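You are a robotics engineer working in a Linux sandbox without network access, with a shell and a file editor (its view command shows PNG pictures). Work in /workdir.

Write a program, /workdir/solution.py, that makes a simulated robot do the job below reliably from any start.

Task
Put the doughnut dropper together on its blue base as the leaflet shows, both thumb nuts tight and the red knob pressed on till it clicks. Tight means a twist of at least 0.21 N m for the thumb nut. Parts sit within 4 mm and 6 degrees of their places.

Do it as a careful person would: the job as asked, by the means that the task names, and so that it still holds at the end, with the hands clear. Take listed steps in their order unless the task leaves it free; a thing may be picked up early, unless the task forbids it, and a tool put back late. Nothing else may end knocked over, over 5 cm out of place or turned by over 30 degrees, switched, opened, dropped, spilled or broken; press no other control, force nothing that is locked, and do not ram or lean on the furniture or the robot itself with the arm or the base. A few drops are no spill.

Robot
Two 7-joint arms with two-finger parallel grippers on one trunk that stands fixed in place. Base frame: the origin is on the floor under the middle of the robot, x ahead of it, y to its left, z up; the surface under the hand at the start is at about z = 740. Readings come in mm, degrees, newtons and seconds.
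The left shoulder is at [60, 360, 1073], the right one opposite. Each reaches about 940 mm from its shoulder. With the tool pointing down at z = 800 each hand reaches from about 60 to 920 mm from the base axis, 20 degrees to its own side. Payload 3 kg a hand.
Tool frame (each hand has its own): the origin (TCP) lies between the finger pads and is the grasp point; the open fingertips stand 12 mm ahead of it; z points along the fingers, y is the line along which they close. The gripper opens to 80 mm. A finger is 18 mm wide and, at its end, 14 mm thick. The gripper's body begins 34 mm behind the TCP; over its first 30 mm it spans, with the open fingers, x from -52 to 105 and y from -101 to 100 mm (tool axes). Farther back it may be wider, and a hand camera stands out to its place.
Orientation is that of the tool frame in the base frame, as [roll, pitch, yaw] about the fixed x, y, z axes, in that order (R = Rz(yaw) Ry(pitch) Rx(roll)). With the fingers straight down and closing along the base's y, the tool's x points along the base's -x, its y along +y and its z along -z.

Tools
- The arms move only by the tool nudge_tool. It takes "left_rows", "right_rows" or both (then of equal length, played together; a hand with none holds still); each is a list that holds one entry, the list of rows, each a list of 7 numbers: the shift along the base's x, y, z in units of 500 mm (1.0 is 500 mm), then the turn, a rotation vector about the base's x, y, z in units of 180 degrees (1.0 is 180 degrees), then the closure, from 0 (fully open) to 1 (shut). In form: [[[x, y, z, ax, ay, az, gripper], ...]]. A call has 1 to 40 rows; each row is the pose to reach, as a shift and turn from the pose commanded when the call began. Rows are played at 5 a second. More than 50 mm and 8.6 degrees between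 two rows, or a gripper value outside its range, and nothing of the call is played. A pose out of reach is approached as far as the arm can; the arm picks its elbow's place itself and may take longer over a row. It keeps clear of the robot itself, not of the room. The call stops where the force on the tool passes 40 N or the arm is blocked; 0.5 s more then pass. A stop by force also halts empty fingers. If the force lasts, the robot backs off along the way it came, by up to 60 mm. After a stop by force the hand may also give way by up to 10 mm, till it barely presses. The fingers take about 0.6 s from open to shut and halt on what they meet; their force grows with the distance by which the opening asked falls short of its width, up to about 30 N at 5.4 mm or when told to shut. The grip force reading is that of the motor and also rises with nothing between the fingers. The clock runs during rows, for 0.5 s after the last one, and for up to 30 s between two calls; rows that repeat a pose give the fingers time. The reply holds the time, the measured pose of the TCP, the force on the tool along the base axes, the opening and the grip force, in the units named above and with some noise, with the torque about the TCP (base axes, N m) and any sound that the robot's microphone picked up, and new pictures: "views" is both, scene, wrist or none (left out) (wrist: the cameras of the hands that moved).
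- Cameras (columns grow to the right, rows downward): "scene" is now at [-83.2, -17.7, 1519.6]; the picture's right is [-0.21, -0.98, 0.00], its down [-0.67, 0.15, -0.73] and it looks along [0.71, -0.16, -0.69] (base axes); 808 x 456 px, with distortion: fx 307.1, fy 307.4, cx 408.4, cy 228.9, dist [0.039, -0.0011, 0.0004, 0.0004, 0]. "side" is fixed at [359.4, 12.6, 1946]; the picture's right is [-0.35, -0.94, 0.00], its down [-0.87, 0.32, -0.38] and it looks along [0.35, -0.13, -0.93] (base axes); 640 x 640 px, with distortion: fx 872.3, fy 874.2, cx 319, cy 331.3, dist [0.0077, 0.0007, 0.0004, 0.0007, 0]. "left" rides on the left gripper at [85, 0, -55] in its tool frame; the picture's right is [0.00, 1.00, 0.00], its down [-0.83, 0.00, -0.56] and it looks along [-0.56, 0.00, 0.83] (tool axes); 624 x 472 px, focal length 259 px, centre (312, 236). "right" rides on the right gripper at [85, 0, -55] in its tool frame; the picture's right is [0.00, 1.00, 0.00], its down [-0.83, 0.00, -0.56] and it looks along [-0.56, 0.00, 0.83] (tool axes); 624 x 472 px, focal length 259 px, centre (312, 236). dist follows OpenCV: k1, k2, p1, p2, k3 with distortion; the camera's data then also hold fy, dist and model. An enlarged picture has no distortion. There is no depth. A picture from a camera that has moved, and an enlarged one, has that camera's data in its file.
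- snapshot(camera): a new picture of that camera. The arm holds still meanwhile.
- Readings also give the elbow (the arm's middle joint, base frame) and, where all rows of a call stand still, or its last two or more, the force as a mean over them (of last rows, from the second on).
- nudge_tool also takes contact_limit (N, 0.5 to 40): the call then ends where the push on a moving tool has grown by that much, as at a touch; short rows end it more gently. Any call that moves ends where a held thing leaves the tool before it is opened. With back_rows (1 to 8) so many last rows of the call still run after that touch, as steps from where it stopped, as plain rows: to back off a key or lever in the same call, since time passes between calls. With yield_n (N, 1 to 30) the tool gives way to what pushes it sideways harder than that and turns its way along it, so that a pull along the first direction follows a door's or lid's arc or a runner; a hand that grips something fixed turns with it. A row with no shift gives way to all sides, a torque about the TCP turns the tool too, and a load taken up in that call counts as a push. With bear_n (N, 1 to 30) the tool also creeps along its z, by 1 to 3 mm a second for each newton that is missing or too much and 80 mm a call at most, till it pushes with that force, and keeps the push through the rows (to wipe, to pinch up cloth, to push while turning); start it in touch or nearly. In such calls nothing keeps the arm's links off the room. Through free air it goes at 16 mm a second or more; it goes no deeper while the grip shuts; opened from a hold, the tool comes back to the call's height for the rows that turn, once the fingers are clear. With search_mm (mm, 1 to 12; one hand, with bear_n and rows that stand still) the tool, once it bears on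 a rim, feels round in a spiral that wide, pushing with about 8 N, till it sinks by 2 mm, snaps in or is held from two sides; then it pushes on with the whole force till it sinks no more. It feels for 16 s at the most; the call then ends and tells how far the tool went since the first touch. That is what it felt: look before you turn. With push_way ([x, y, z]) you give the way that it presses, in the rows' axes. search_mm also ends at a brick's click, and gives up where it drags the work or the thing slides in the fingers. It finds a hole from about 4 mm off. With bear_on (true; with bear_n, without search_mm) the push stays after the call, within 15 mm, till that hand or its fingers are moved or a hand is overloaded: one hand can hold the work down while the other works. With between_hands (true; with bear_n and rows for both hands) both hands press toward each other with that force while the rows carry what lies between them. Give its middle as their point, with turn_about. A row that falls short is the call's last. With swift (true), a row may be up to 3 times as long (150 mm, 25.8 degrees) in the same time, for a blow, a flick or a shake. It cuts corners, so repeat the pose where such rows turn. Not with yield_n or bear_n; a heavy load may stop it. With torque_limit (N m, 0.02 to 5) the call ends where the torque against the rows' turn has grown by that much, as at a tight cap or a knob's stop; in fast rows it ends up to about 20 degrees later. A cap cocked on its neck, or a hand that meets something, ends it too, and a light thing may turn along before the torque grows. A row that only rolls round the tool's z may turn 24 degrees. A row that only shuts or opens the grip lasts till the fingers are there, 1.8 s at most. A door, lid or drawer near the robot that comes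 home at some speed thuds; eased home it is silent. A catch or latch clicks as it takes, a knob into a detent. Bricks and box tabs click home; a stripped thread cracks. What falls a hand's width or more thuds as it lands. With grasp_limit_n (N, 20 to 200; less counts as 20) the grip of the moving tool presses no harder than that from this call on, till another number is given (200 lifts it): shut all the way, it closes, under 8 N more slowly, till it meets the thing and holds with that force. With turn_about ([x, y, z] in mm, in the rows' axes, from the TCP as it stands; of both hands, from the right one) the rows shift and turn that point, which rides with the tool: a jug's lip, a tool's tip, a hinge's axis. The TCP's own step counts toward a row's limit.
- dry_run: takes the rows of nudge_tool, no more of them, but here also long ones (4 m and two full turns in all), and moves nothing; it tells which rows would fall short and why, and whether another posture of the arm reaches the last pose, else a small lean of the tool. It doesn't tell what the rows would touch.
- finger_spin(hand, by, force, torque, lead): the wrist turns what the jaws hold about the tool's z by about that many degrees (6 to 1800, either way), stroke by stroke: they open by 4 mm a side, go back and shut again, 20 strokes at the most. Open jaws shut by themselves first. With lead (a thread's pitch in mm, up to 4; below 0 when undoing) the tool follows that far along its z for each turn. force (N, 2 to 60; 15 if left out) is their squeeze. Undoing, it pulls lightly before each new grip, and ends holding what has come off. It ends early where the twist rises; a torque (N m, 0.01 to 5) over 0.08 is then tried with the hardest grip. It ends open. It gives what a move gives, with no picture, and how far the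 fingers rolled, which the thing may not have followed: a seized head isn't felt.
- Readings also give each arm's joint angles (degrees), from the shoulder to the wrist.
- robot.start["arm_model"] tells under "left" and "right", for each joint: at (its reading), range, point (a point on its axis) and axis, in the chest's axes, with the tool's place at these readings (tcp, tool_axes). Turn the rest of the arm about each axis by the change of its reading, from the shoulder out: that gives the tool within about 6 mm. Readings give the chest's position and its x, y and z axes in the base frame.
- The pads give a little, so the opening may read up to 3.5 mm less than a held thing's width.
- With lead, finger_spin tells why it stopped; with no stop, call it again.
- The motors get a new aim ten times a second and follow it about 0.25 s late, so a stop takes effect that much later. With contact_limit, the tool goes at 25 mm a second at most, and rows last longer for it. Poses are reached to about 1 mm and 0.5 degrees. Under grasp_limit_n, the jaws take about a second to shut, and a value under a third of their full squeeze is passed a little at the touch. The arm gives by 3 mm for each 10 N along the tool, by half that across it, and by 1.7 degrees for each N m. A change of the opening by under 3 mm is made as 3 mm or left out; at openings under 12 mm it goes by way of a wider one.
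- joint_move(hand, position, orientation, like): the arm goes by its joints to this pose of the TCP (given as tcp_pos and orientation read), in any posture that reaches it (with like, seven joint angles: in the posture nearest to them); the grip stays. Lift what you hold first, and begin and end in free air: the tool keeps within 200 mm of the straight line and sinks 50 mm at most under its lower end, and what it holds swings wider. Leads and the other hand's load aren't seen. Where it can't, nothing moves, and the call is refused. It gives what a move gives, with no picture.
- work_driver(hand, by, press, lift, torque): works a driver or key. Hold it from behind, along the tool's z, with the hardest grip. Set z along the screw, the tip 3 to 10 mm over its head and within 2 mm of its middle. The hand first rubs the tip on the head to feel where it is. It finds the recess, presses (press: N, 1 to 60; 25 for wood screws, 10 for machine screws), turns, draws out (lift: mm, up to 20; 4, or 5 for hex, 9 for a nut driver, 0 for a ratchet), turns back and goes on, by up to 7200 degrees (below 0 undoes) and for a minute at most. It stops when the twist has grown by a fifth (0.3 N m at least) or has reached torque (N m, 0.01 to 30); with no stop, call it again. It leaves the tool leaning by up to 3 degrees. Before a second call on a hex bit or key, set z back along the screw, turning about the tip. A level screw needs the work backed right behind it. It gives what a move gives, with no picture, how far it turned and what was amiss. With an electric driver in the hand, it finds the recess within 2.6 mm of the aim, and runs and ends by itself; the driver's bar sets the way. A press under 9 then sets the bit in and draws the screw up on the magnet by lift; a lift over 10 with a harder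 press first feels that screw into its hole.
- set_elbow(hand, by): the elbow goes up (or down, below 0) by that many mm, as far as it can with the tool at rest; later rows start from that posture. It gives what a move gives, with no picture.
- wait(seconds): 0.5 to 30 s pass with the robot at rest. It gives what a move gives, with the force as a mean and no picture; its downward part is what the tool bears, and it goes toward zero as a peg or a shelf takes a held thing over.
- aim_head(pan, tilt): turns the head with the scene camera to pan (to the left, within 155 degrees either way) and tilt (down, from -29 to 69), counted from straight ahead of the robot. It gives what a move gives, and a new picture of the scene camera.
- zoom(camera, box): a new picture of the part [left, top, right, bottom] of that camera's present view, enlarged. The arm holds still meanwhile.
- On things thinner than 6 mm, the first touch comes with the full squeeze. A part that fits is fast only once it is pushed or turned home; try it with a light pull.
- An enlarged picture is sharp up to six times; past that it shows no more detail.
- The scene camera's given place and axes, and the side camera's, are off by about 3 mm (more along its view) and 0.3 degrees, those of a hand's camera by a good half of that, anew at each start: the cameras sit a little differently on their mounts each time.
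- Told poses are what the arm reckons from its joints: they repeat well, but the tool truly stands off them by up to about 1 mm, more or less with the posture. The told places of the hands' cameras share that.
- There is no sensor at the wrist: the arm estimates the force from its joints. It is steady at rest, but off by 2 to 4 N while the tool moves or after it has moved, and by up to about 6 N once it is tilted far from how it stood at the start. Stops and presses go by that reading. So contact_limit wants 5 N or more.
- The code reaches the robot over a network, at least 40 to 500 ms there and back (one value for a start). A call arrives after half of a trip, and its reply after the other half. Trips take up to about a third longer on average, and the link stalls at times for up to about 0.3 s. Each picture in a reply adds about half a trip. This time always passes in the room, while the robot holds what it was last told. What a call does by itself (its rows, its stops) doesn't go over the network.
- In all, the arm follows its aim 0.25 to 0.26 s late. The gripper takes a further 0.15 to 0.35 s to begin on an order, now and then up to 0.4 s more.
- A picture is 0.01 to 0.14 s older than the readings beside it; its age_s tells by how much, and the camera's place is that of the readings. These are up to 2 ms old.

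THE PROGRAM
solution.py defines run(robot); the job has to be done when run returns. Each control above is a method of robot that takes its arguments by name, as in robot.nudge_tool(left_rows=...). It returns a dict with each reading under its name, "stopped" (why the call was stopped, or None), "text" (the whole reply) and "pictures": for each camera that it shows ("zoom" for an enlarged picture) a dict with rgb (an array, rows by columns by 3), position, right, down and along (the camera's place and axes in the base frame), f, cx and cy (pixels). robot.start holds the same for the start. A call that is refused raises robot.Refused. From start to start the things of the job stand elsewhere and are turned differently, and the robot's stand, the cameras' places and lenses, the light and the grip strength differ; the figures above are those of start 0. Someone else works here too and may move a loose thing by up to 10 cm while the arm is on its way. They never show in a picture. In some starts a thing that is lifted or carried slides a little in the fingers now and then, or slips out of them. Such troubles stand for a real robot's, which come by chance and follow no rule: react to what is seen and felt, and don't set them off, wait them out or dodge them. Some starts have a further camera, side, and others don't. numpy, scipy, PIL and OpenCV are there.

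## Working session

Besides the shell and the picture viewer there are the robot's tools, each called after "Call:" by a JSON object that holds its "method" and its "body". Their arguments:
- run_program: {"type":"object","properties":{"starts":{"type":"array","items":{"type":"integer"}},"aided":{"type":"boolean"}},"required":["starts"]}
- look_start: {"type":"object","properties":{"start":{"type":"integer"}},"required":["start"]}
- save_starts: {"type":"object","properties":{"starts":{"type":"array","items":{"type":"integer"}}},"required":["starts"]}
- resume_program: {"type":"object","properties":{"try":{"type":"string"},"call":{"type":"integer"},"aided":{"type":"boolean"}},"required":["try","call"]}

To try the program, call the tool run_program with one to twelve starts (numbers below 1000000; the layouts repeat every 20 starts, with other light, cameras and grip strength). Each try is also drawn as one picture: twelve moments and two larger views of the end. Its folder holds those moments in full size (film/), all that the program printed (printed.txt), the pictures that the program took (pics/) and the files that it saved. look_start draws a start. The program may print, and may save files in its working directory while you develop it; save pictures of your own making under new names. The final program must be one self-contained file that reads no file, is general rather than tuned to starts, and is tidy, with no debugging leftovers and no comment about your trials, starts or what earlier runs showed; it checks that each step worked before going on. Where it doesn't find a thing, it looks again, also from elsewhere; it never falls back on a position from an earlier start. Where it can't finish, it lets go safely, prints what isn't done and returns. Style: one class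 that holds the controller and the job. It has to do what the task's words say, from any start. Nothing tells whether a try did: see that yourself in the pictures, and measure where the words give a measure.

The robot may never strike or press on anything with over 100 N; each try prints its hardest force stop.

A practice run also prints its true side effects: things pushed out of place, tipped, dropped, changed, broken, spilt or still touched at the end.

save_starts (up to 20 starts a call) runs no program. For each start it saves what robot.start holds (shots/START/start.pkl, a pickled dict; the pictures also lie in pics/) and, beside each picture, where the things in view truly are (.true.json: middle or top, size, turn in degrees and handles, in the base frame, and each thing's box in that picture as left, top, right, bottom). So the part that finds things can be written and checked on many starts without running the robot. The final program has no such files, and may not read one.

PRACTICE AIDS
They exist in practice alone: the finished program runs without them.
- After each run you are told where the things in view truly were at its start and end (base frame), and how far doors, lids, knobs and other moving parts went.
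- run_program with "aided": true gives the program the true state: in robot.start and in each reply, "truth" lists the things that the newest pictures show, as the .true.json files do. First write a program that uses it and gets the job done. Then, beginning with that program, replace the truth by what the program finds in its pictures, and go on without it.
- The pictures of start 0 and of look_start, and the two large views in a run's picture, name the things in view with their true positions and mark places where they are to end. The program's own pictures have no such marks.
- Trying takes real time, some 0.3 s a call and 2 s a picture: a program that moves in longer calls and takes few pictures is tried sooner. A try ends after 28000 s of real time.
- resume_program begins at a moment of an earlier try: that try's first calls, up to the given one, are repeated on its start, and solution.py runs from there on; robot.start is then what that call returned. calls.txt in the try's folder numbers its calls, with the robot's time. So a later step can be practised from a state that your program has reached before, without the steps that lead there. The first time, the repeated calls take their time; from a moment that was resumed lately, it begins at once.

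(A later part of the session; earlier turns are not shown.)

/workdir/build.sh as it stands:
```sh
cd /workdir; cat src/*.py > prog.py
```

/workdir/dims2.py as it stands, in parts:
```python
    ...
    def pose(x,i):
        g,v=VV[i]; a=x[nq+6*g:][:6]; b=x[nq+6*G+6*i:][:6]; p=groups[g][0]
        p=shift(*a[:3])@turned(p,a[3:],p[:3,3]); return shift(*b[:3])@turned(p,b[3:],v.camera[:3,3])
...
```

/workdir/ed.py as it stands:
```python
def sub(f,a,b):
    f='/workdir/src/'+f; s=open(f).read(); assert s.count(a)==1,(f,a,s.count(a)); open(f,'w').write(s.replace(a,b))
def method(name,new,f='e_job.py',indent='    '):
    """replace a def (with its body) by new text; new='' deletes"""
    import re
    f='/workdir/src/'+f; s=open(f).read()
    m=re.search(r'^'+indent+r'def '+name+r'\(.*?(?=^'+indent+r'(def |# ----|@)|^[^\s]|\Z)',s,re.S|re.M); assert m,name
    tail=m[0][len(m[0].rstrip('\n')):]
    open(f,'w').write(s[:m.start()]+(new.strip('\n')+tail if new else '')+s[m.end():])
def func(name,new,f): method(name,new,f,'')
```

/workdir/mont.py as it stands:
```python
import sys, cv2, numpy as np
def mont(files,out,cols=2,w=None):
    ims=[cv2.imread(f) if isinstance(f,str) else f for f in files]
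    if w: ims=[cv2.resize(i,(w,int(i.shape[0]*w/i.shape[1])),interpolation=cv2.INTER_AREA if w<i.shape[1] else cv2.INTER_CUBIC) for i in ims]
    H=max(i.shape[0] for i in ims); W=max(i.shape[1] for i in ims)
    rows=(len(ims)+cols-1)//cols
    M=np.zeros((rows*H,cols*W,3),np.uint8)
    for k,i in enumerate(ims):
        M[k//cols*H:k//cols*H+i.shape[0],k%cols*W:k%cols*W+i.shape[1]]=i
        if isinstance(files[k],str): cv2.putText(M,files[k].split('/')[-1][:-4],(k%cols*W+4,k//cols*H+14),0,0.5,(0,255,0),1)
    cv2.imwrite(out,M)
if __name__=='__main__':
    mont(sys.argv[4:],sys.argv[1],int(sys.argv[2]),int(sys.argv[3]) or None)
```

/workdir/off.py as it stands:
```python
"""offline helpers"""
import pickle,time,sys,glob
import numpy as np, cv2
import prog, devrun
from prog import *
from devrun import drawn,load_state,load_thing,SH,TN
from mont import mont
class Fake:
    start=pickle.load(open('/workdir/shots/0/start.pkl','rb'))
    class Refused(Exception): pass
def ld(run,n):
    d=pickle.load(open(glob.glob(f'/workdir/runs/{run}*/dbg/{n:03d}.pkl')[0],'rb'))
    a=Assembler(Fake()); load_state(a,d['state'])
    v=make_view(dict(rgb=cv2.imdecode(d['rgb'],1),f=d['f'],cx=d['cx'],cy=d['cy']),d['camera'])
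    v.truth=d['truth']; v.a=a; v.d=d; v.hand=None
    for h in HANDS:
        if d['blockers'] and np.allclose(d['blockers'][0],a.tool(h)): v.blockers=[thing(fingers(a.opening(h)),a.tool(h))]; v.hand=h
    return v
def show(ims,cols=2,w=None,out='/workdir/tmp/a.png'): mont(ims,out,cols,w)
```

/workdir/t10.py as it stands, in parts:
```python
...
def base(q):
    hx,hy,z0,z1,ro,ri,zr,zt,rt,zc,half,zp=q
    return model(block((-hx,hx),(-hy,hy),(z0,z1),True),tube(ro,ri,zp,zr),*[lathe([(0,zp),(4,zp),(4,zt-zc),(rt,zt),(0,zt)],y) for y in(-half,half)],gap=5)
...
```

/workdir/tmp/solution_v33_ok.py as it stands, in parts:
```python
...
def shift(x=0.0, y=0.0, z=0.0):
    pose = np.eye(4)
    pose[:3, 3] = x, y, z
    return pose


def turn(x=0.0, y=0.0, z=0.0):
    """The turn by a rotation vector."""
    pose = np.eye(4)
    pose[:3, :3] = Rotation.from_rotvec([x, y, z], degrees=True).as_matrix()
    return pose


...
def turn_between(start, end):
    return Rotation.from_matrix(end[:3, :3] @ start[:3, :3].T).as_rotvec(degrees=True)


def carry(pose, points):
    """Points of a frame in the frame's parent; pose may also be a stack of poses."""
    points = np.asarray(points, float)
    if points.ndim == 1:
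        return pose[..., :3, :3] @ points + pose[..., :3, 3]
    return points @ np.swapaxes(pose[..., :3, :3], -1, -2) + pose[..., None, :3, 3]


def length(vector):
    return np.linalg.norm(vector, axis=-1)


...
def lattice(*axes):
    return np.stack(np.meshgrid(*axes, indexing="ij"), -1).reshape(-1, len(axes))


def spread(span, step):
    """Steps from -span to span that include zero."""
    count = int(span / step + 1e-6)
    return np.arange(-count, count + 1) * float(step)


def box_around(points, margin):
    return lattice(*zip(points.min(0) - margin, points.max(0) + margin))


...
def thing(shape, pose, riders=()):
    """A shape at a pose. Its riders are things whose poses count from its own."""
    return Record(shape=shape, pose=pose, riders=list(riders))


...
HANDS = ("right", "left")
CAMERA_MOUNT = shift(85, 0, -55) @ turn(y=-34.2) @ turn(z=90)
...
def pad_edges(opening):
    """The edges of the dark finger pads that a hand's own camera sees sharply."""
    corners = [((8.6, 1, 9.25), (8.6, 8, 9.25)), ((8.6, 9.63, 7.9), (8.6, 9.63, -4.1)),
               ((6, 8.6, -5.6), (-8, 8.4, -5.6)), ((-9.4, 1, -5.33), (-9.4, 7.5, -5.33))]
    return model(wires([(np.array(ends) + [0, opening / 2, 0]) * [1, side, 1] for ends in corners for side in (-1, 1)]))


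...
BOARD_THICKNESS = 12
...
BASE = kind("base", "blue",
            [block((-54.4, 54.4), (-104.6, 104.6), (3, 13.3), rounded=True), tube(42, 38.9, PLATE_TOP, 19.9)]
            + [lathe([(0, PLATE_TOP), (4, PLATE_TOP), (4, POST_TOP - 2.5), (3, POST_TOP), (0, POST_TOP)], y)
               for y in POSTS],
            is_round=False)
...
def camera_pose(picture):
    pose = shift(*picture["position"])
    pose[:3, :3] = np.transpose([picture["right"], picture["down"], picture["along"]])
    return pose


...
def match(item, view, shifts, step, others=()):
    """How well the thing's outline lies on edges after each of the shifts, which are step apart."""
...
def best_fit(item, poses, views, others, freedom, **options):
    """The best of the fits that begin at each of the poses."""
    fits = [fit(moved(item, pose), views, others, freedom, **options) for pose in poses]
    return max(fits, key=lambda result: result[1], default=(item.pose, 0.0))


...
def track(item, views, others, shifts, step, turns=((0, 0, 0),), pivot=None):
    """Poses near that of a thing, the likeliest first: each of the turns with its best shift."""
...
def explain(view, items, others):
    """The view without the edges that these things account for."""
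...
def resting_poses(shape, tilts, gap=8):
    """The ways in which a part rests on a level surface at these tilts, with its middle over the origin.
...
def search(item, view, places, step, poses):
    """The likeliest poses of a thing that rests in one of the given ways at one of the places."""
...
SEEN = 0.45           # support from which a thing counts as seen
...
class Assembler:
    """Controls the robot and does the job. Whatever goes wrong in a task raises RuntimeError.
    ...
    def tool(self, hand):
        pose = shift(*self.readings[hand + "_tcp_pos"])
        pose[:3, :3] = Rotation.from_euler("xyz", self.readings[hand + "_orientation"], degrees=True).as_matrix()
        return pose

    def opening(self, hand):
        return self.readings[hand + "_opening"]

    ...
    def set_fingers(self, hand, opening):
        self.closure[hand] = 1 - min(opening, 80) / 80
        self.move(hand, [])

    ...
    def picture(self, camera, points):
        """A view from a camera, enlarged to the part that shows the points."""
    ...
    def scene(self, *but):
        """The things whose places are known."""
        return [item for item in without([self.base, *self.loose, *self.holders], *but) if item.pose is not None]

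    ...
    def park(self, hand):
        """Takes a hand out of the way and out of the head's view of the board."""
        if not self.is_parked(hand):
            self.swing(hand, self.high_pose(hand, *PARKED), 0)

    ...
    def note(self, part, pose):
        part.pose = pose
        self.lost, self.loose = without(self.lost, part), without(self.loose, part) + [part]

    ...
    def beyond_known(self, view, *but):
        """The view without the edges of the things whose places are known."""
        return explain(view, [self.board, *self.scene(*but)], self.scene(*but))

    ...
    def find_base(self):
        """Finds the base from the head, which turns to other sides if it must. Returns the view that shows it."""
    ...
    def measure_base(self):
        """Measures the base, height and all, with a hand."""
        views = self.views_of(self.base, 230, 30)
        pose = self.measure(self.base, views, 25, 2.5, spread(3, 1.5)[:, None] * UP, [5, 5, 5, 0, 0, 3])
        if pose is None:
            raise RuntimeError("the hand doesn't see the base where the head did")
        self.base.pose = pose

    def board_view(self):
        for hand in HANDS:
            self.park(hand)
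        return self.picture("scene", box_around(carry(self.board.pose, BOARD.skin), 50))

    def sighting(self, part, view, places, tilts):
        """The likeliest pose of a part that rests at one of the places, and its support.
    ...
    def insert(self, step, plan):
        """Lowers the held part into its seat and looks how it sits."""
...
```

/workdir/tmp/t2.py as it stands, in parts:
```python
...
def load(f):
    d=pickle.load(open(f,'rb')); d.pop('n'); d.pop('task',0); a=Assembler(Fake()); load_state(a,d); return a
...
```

```bash
cd /workdir && cat > tmp/t6.py <<'EOF'
import sys; sys.path.insert(0,'/workdir')
from off import *
import os
for s in sorted(os.listdir('shots'),key=int):
    st=pickle.load(open(f'shots/{s}/start.pkl','rb'))
    class F: start=st
    a=Assembler(F); o=[]
    for h in HANDS:
        m=np.linalg.inv(a.tool(h))@camera_pose(st['pictures'][h]); o+=[np.round((m-CAMERA_MOUNT)[:3,3],1),np.round(turn_between(CAMERA_MOUNT,m),2),round(st['pictures'][h]['f'],1)]
    print(s,*o)
EOF
python3 tmp/t6.py | head -24
```

```text
0 [-0.8  0.5 -0.1] [ 0.  0. -0.] 259.1 [0.  0.5 0.1] [ 0.  0. -0.] 259.1
1 [ 0.7 -0.8  0.4] [ 0.   0.1 -0.1] 259.1 [ 0.1 -0.3  0.3] [ 0.   0.1 -0.1] 259.1
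2 [0.9 0.2 0.1] [ 0.  0. -0.] 259.1 [0.2 0.  0.5] [ 0.  0. -0.] 259.1
3 [1.1 0.1 0.1] [ 0. -0.  0.] 259.1 [0.5 0.  0.3] [ 0. -0. -0.] 259.1
4 [-0.5 -0.3  0.1] [-0.  -0.1  0. ] 259.1 [0.1 0.  0.7] [ 0. -0. -0.] 259.1
5 [-0.3  0.3  0.1] [-0.1 -0.1  0. ] 259.1 [0.1 0.2 0.4] [-0.1 -0.1 -0.1] 259.1
6 [-0.9 -0.3  0.3] [ 0.   0.1 -0. ] 259.1 [-0.2  0.  -0.1] [ 0.  0. -0.] 259.1
7 [0.8 0.4 0.1] [-0. -0. -0.] 259.1 [0.4 0.1 0.4] [-0.  0. -0.] 259.1
8 [-0.3  0.3  0.2] [-0.1 -0.1 -0. ] 259.1 [-0.1  0.3  0.1] [-0.  -0.1  0. ] 259.1
9 [ 0.8 -0.6  0. ] [-0.  0.  0.] 259.1 [ 0.2 -0.2  0.2] [0.  0.  0.1] 259.1
10 [ 0.7 -0.4 -0.1] [-0.  -0.  -0.1] 259.1 [ 0.2 -0.2  0.3] [-0.  -0.1  0. ] 259.1
11 [ 0.  -1.1  0.3] [-0.1 -0.  -0. ] 259.1 [-0.1 -0.3  0.2] [-0.1 -0.1 -0.1] 259.1
12 [-0.3 -0.4  0.2] [-0.1  0.1  0.1] 259.1 [-0.2 -0.4  0.1] [-0.1  0.   0.1] 259.1
13 [-0.1  0.7  0.1] [-0.1 -0.   0. ] 259.1 [0.2 0.7 0.2] [-0.  -0.  -0.1] 259.1
14 [-0.7 -0.1  0. ] [ 0.  -0.1 -0.1] 259.1 [-0.4 -0.2  0.2] [-0.  -0.1 -0.1] 259.1
15 [-0.1 -0.9  0.1] [-0. -0.  0.] 259.1 [-0.4 -0.2  0.1] [-0.1 -0.1  0. ] 259.1
16 [-0.6 -0.9 -0.1] [ 0.  0. -0.] 259.1 [-0.5 -0.3  0.3] [-0.  0. -0.] 259.1
17 [-0.4 -0.4  0.2] [ 0.  -0.1 -0.1] 259.1 [-0.2 -0.1  0.1] [-0.  -0.  -0.1] 259.1
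18 [0.9 0.5 0.3] [-0.1  0.1 -0.1] 259.1 [ 0.6 -0.1  0.3] [-0.   0.1 -0.1] 259.1
19 [ 0.9 -0.4  0.2] [0. 0. 0.] 259.1 [ 0.5 -0.1  0.4] [ 0.  -0.   0.1] 259.1
```

Call:
{"method": "save_starts", "body": {"starts": [236,300,301,302,303,304,305,306,307,308,309,310,311,312,313,314,315,316,317,318]}}

```text
shots/236: start.pkl, pics/000_scene.true.json, pics/000_right.true.json, pics/000_left.true.json, pics/000_side.true.json
shots/300: start.pkl, pics/000_scene.true.json, pics/000_right.true.json, pics/000_left.true.json, pics/000_side.true.json
shots/301: start.pkl, pics/000_scene.true.json, pics/000_right.true.json, pics/000_left.true.json, pics/000_side.true.json
shots/302: start.pkl, pics/000_scene.true.json, pics/000_right.true.json, pics/000_left.true.json, pics/000_side.true.json
shots/303: start.pkl, pics/000_scene.true.json, pics/000_right.true.json, pics/000_left.true.json, pics/000_side.true.json
shots/304: start.pkl, pics/000_scene.true.json, pics/000_right.true.json, pics/000_left.true.json, pics/000_side.true.json
shots/305: start.pkl, pics/000_scene.true.json, pics/000_right.true.json, pics/000_left.true.json, pics/000_side.true.json
shots/306: start.pkl, pics/000_scene.true.json, pics/000_right.true.json, pics/000_left.true.json, pics/000_side.true.json
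shots/307: start.pkl, pics/000_scene.true.json, pics/000_right.true.json, pics/000_left.true.json, pics/000_side.true.json
shots/308: start.pkl, pics/000_scene.true.json, pics/000_right.true.json, pics/000_left.true.json, pics/000_side.true.json
shots/309: start.pkl, pics/000_scene.true.json, pics/000_right.true.json, pics/000_left.true.json, pics/000_side.true.json
shots/310: start.pkl, pics/000_scene.true.json, pics/000_right.true.json, pics/000_left.true.json, pics/000_side.true.json
shots/311: start.pkl, pics/000_scene.true.json, pics/000_right.true.json, pics/000_left.true.json, pics/000_side.true.json
shots/312: start.pkl, pics/000_scene.true.json, pics/000_right.true.json, pics/000_left.true.json, pics/000_side.true.json
shots/313: start.pkl, pics/000_scene.true.json, pics/000_right.true.json, pics/000_left.true.json, pics/000_side.true.json
shots/314: start.pkl, pics/000_scene.true.json, pics/000_right.true.json, pics/000_left.true.json, pics/000_side.true.json
shots/315: start.pkl, pics/000_scene.true.json, pics/000_right.true.json, pics/000_left.true.json, pics/000_side.true.json
shots/316: start.pkl, pics/000_scene.true.json, pics/000_right.true.json, pics/000_left.true.json, pics/000_side.true.json
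shots/317: start.pkl, pics/000_scene.true.json, pics/000_right.true.json, pics/000_left.true.json, pics/000_side.true.json
shots/318: start.pkl, pics/000_scene.true.json, pics/000_right.true.json, pics/000_left.true.json, pics/000_side.true.json
```

```bash
cd /workdir && grep -h "fit board" runs/0[123]*/out.txt | sed -E 's/.*sup ([0-9.]+).*/\1/' | sort | uniq -c | tr '\n' ' '; echo; python3 - <<'EOF'
import cv2
im=cv2.imread('/workdir/runs/034_start236/dbg/011.jpg'); print(im.shape)
cv2.imwrite('/workdir/tmp/a.png',cv2.resize(im[40:260,260:700],None,fx=3,fy=3,interpolation=cv2.INTER_CUBIC))
EOF
```

```text
      1 0.49       2 0.55       2 0.59       3 0.6       1 0.63       2 0.64       3 0.65       2 0.67       1 0.68       1 0.69       2 0.72       1 0.75       1 0.79       1 0.82       7 0.83       5 0.84       5 0.85       6 0.86       2 0.87       3 0.88       2 0.89       6 0.9       1 0.92      13 0.93       6 0.94       7 0.95       4 0.96 
(455, 808, 3)
```

View /workdir/tmp/a.png

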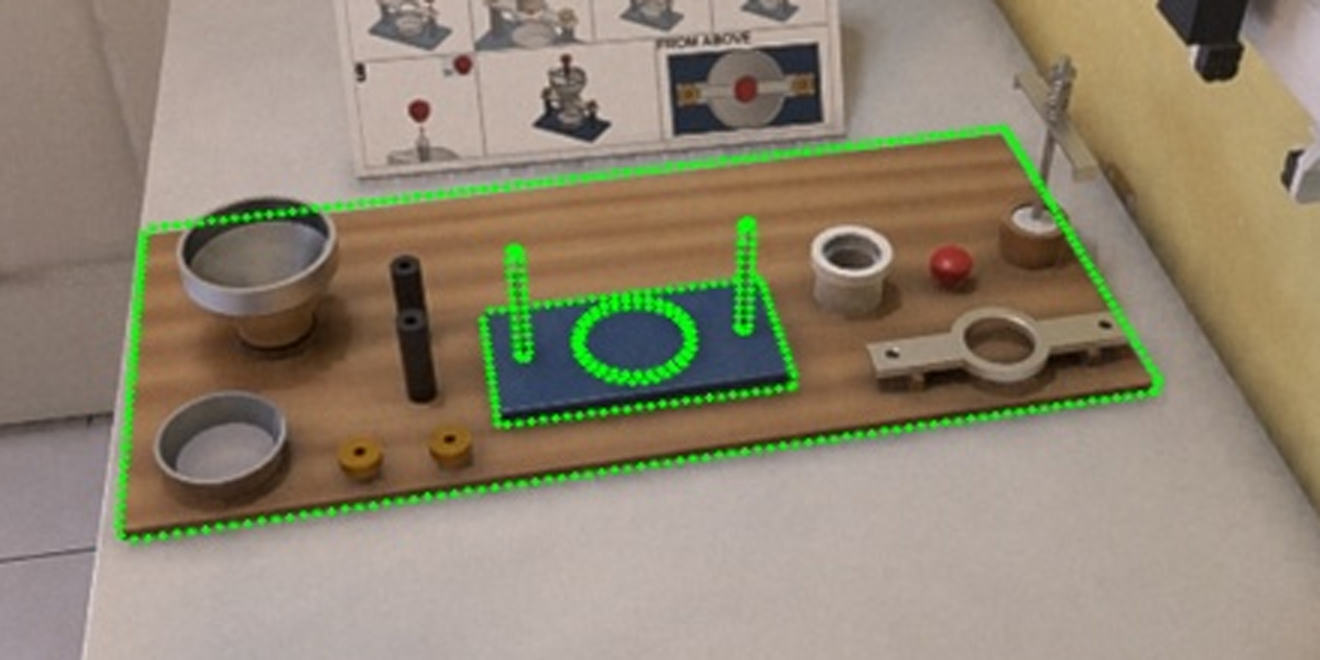

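```bash
cd /workdir && cat > tmp/t7.py <<'EOF'
import sys; sys.path.insert(0,'/workdir')
from off import *
import re,os
from multiprocessing import Pool
def one(d):
    t=open(d+'/out.txt').read(); m=re.search(r'fit board \[(\d+)\] sup ([\d.]+)',t)
    if not m: return
    try: v=ld(os.path.basename(d),int(m[1]))
    except Exception as e: return
    a=v.a
    places=lattice(np.arange(350,1050,5.0),np.arange(-650,650,5.0),[752])
    poses=search(a.base,v,places,5,resting_poses(BASE,[0])); a.base.pose,sb=best_fit(a.base,poses[:4],[v],[],[5,5,1,0,0,4],reach=5)
    places=a.base.pose[:3,3]+lattice(spread(200,7),spread(250,7),[0])
    poses=search(a.board,v,places,7,[turn(z=x) for x in spread(45,1.5)])
    p1,s1=best_fit(a.board,poses[:3],[v],[a.base],[5,5,1,0,0,4],reach=8)
    p2,s2=best_fit(a.board,poses[:3],[v],[a.base],[15,15,15,0,0,4],reach=12)
    eye,foot=v.camera[:3,3],a.base.pose[:3,3]
    b2=eye+(foot-eye)*(p2[2,3]-eye[2])/(foot[2]-eye[2])
    rel=(np.linalg.inv(a.base.pose)@shift(*(foot-b2))@p2)[:3,3]; rel1=(np.linalg.inv(a.base.pose)@p1)[:3,3]
    return os.path.basename(d),round(sb,2),round(s1,2),round(s2,2),round(p2[2,3]-752,1),np.round(rel1,1),np.round(rel,1)
ds=sorted(glob.glob('/workdir/runs/02[3-9]*')+glob.glob('/workdir/runs/034*'))
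ds=[d for d in ds if os.path.exists(d+'/out.txt')]
with Pool(6) as p:
    for r in p.map(one,ds):
        if r: print(*r)
EOF
nproc; OMP_NUM_THREADS=1 python3 tmp/t7.py
```

```text
2
025_start100 0.86 0.94 0.94 -2.7 [59.9  0.1  0.2] [60.2  0.1 -0. ]
025_start101 0.85 0.94 0.95 -7.6 [62.4 -1.5 -1.1] [60.8 -0.4 -0. ]
025_start102 0.85 0.95 0.94 -3.7 [62.8  0.5 -0.3] [62.5  0.7 -0. ]
025_start103 0.83 0.83 0.95 3.2 [62.2  4.2  0.7] [63.2  1.9 -0. ]
025_start104 0.84 0.65 0.76 -11.6 [64.6 -5.5  0.1] [62.9 -1.8 -0. ]
025_start105 0.82 0.86 0.95 0.9 [60.9  0.2  0.5] [61.6 -1.  -0. ]
025_start106 0.85 0.85 0.94 2.2 [61.7  3.   0.5] [62.5  0.9 -0. ]
025_start107 0.79 0.93 0.94 -6.0 [63.7 -1.3 -0.7] [62.6 -0.6 -0. ]
027_start214 0.79 0.88 0.96 3.4 [61.3  2.   0.2] [61.5 -1.1 -0. ]
027_start215 0.86 0.86 0.96 0.7 [61.6  0.5  0.1] [61.9 -1.2 -0. ]
027_start219 0.86 0.72 0.92 -8.0 [64.8 -0.4 -0.7] [63.2  0.9 -0. ]
027_start222 0.84 0.6 0.94 -9.6 [64.2 -1.9 -1.1] [62.2 -0.3 -0. ]
029_start108 0.88 0.93 0.94 -3.9 [63.2 -1.7 -0.3] [62.8 -1.6 -0. ]
029_start109 0.81 0.87 0.94 5.2 [61.6  5.4  0.3] [62.3  1.4 -0. ]
029_start110 0.86 0.65 0.74 -6.6 [63.8 -0.1 -0.8] [62.4  0.7 -0. ]
029_start111 0.83 0.86 0.96 0.5 [61.6  0.1  0.1] [61.8 -1.5 -0. ]
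029_start112 0.85 0.84 0.95 1.0 [61.3  0.6  0.5] [62.  -0.8 -0. ]
029_start113 0.8 0.9 0.94 -7.7 [63.6 -0.4 -1. ] [61.9  0.5 -0. ]
029_start114 0.82 0.85 0.96 1.1 [61.7  2.8  0.2] [62.1  0.9 -0. ]
029_start115 0.87 0.87 0.96 0.4 [60.8  1.1  0.3] [61.3 -0.2 -0. ]
029_start116 0.87 0.88 0.96 -5.1 [63.4 -0.2 -0.5] [62.5  0.3 -0. ]
029_start117 0.85 0.93 0.96 -1.1 [62.   1.5  0.4] [62.4  1.1 -0. ]
034_start236 0.84 0.55 0.75 -10.5 [64.4 -2.3 -0.7] [62.5  0.3 -0. ]
```

```bash
cd /workdir && cat > tmp/e3.py <<'EOF'
import sys; sys.path.insert(0,'/workdir')
from ed import *
method('calibrate','''
    def calibrate(self, hand):
        """Finds how the camera sits on the hand, from where it sees the finger pads, till a new look agrees."""
        self.set_fingers(hand, 80)
        pads = thing(pad_edges(self.opening(hand)), self.tool(hand))
        axes, dots = pads.pose[:3, :3], pads.shape.dots
        boxes = [carry(pads.pose, box_around(dots[dots[:, 1] * side > 0], 8)) for side in (-1, 1)]
        for _ in range(4):
            views = [self.picture(hand, box) for box in boxes]
            for view in views:
                view.blockers = []
            poses = track(pads, views, [], lattice(*[spread(8.4, 0.7)] * 3) @ axes.T, 0.7)
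            pose, support = best_fit(pads, poses, views, [], [1.5] * 3 + [0.12] * 3,
                                     reach=1, axes=axes, pivot=views[0].camera[:3, 3])
            if support > SEEN:
                self.mounts[hand] = np.linalg.inv(pose) @ pads.pose @ self.mounts[hand]
                if length((pose - pads.pose)[:3, 3]) < 1:
                    return
        raise RuntimeError(f"the {hand} camera doesn't show its finger pads clearly")
''')
method('find_kit','''
    def find_board(self, view):
        """Finds the board under the base. Its size in the view tells better than the base's how far away both are."""
        eye, foot = view.camera[:3, 3], self.base.pose[:3, 3]
        places = foot + lattice(spread(200, 7), spread(250, 7), [0])
        poses = search(self.board, view, places, 7, [turn(z=angle) for angle in spread(45, 1.5)])
        pose, support = best_fit(self.board, poses[:3], [view], [self.base], [15, 15, 15, 0, 0, 4], reach=12)
        if support < SEEN:
            raise RuntimeError("the board can't be made out")
        self.board.pose = pose
        self.base.pose[:3, 3] = eye + (foot - eye) * (pose[2, 3] - eye[2]) / (foot[2] - eye[2])

    def find_kit(self):
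        """Finds the base, the board and the parts that stand on it, and sets the head's view right by the base."""
        for hand in HANDS:
            self.park(hand)
        self.find_board(self.find_base())
        view = self.beyond_known(self.board_view())
        for part in sorted(self.lost, key=lambda part: -part.shape.radius):
            pose, support = self.sighting(part, view, self.places_on_board, [0])
            if support > SEEN:
                self.note(part, pose)
                holders = [thing(part.shape.holder, pose)] if part.shape.holder else []
                self.holders += holders
                view = explain(view, [part, *holders], self.scene())
        seen = self.base.pose
        self.measure_base()
        error = (seen - self.base.pose)[:3, 3]
        for item in [self.board, *self.scene(self.base)]:
            item.pose = shift(*-error) @ item.pose
        self.head_error += error
        self.board.pose[2, 3] = self.base.pose[2, 3]
        self.table = self.base.pose[2, 3] - BOARD_THICKNESS
''')
EOF
python3 tmp/e3.py; bash build.sh; cat > margins.py <<'EOF'
"""margins.py RUNGLOB... : lowest supports of fits that were right (err<5 mm), by call site and part"""
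import sys,glob,re,collections,numpy as np
S=collections.defaultdict(list)
for g in sys.argv[1:]:
  for f in glob.glob(f'/workdir/runs/{g}*/out.txt'):
    stack=[]
    for l in open(f):
        m=re.match(r'\[(\d+)\]( +)(\S+) (.*)',l)
        if not m: continue
        depth=len(m[2])
        if '(real' in l: stack=[s for s in stack if s[0]<depth]+[(depth,m[3])]; continue
        k=re.search(r'fit ([a-z ]+) \[(\d+)\] sup ([\d.]+) .*err \[([^\]]*)\]',l)
        if k:
            e=np.array(k[4].split(),float); site=[s for s in stack if s[0]<depth-3]
            if k[1]=='base': e[2]-=2
            if np.linalg.norm(e)<(20 if site and site[-1][1]=='prepare' else 6): S[(site[-1][1] if site else '',k[1])].append((float(k[3]),f.split('/')[-2][:3]+'_'+f.split('/')[-2][9:]+':'+k[2],np.linalg.norm(e)))
for k,v in sorted(S.items()):
    v.sort()
    if v[0][0]<0.62: print(*k,len(v),'med',v[len(v)//2][0],'|',*[f'{s} {w} e{e:.1f};' for s,w,e in v[:3]])
EOF
python3 margins.py 02 03
```

```text
approach base 258 med 0.82 | 0.54 020_0:939 e0.6; 0.57 028_222:366 e1.2; 0.58 028_222:394 e0.9;
follow_held plunger 121 med 0.82 | 0.41 025_106:306 e3.7; 0.46 025_106:303 e4.2; 0.47 031_116:379 e2.2;
insert base 381 med 0.88 | 0.47 029_109:584 e1.2; 0.5 029_109:463 e1.2; 0.51 029_109:386 e2.0;
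insert thumb nut 50 med 1.0 | 0.59 025_103:289 e4.7; 0.93 025_105:306 e1.0; 0.97 029_110:263 e0.6;
inspect bridge plate 16 med 0.81 | 0.4 029_112:205 e1.4; 0.61 029_112:202 e1.5; 0.71 025_102:154 e0.9;
inspect knob 28 med 0.86 | 0.57 029_108:456 e0.8; 0.62 029_108:460 e0.8; 0.71 029_114:426 e0.7;
inspect plunger 48 med 0.69 | 0.4 029_109:437 e1.7; 0.4 029_109:553 e4.0; 0.43 029_109:432 e1.6;
measure_base base 64 med 0.9 | 0.41 034_236:15 e3.1; 0.48 034_236:20 e2.9; 0.77 027_215:17 e0.7;
prepare plunger 29 med 0.69 | 0.56 027_222:12 e5.9; 0.62 029_113:12 e11.8; 0.63 025_102:12 e8.6;
survey base 135 med 0.88 | 0.52 029_109:598 e3.3; 0.55 025_103:39 e1.9; 0.55 029_109:297 e3.5;
survey plunger 93 med 0.86 | 0.39 031_116:348 e3.3; 0.5 029_114:307 e5.5; 0.53 029_109:561 e2.8;
survey spacer tube 45 med 0.96 | 0.52 025_102:73 e0.5; 0.54 025_105:124 e4.6; 0.79 025_105:58 e3.1;
take plunger 44 med 0.86 | 0.58 029_108:381 e1.6; 0.62 025_106:289 e0.5; 0.64 029_109:365 e1.8;
```

```bash
cd /workdir && cat > solution.py <<'EOF'
import sys; sys.path.insert(0,'/workdir')
import devrun
def run(robot): devrun.run(robot,upto=1)
EOF
cat > prep.py <<'EOF'
"""prep.py RUN: digest of the prepare step"""
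import sys,glob,re,numpy as np
for f in sorted(glob.glob(f'/workdir/runs/{sys.argv[1]}*/out.txt')):
    t=open(f).read().split('mount drip')[0]
    pads=re.findall(r'fit pads \S+ \S+ sup ([\d.]+)',t); cal=re.findall(r'-> (\[[^]]*\])',t)
    parts=re.findall(r'fit (?!base|board|pads)([a-z ]+) \[\d+\] sup ([\d.]+).*err \[([^]]*)\]',t)
    b=re.findall(r'fit base \[\d+\] sup ([\d.]+).*err \[([^]]*)\]',t)
    E=np.array([p[2].split() for p in parts],float); E=E-E.mean(0)
    lo=min(parts,key=lambda p:float(p[1]))
    print(f.split('/')[-2][9:],'pads',*pads,*[np.round(eval(c),1) for c in cal],'board',*re.findall(r'fit board \S+ sup ([\d.]+)',t),'n',len(parts),'low',lo[0][:6],lo[1],'spread',abs(E).max().round(1),'base',b[-2][0],b[-1][0],np.array(b[-1][1].split(),float),*re.findall('TROUBLE.*',t))
EOF
```

```text
(no output)
```

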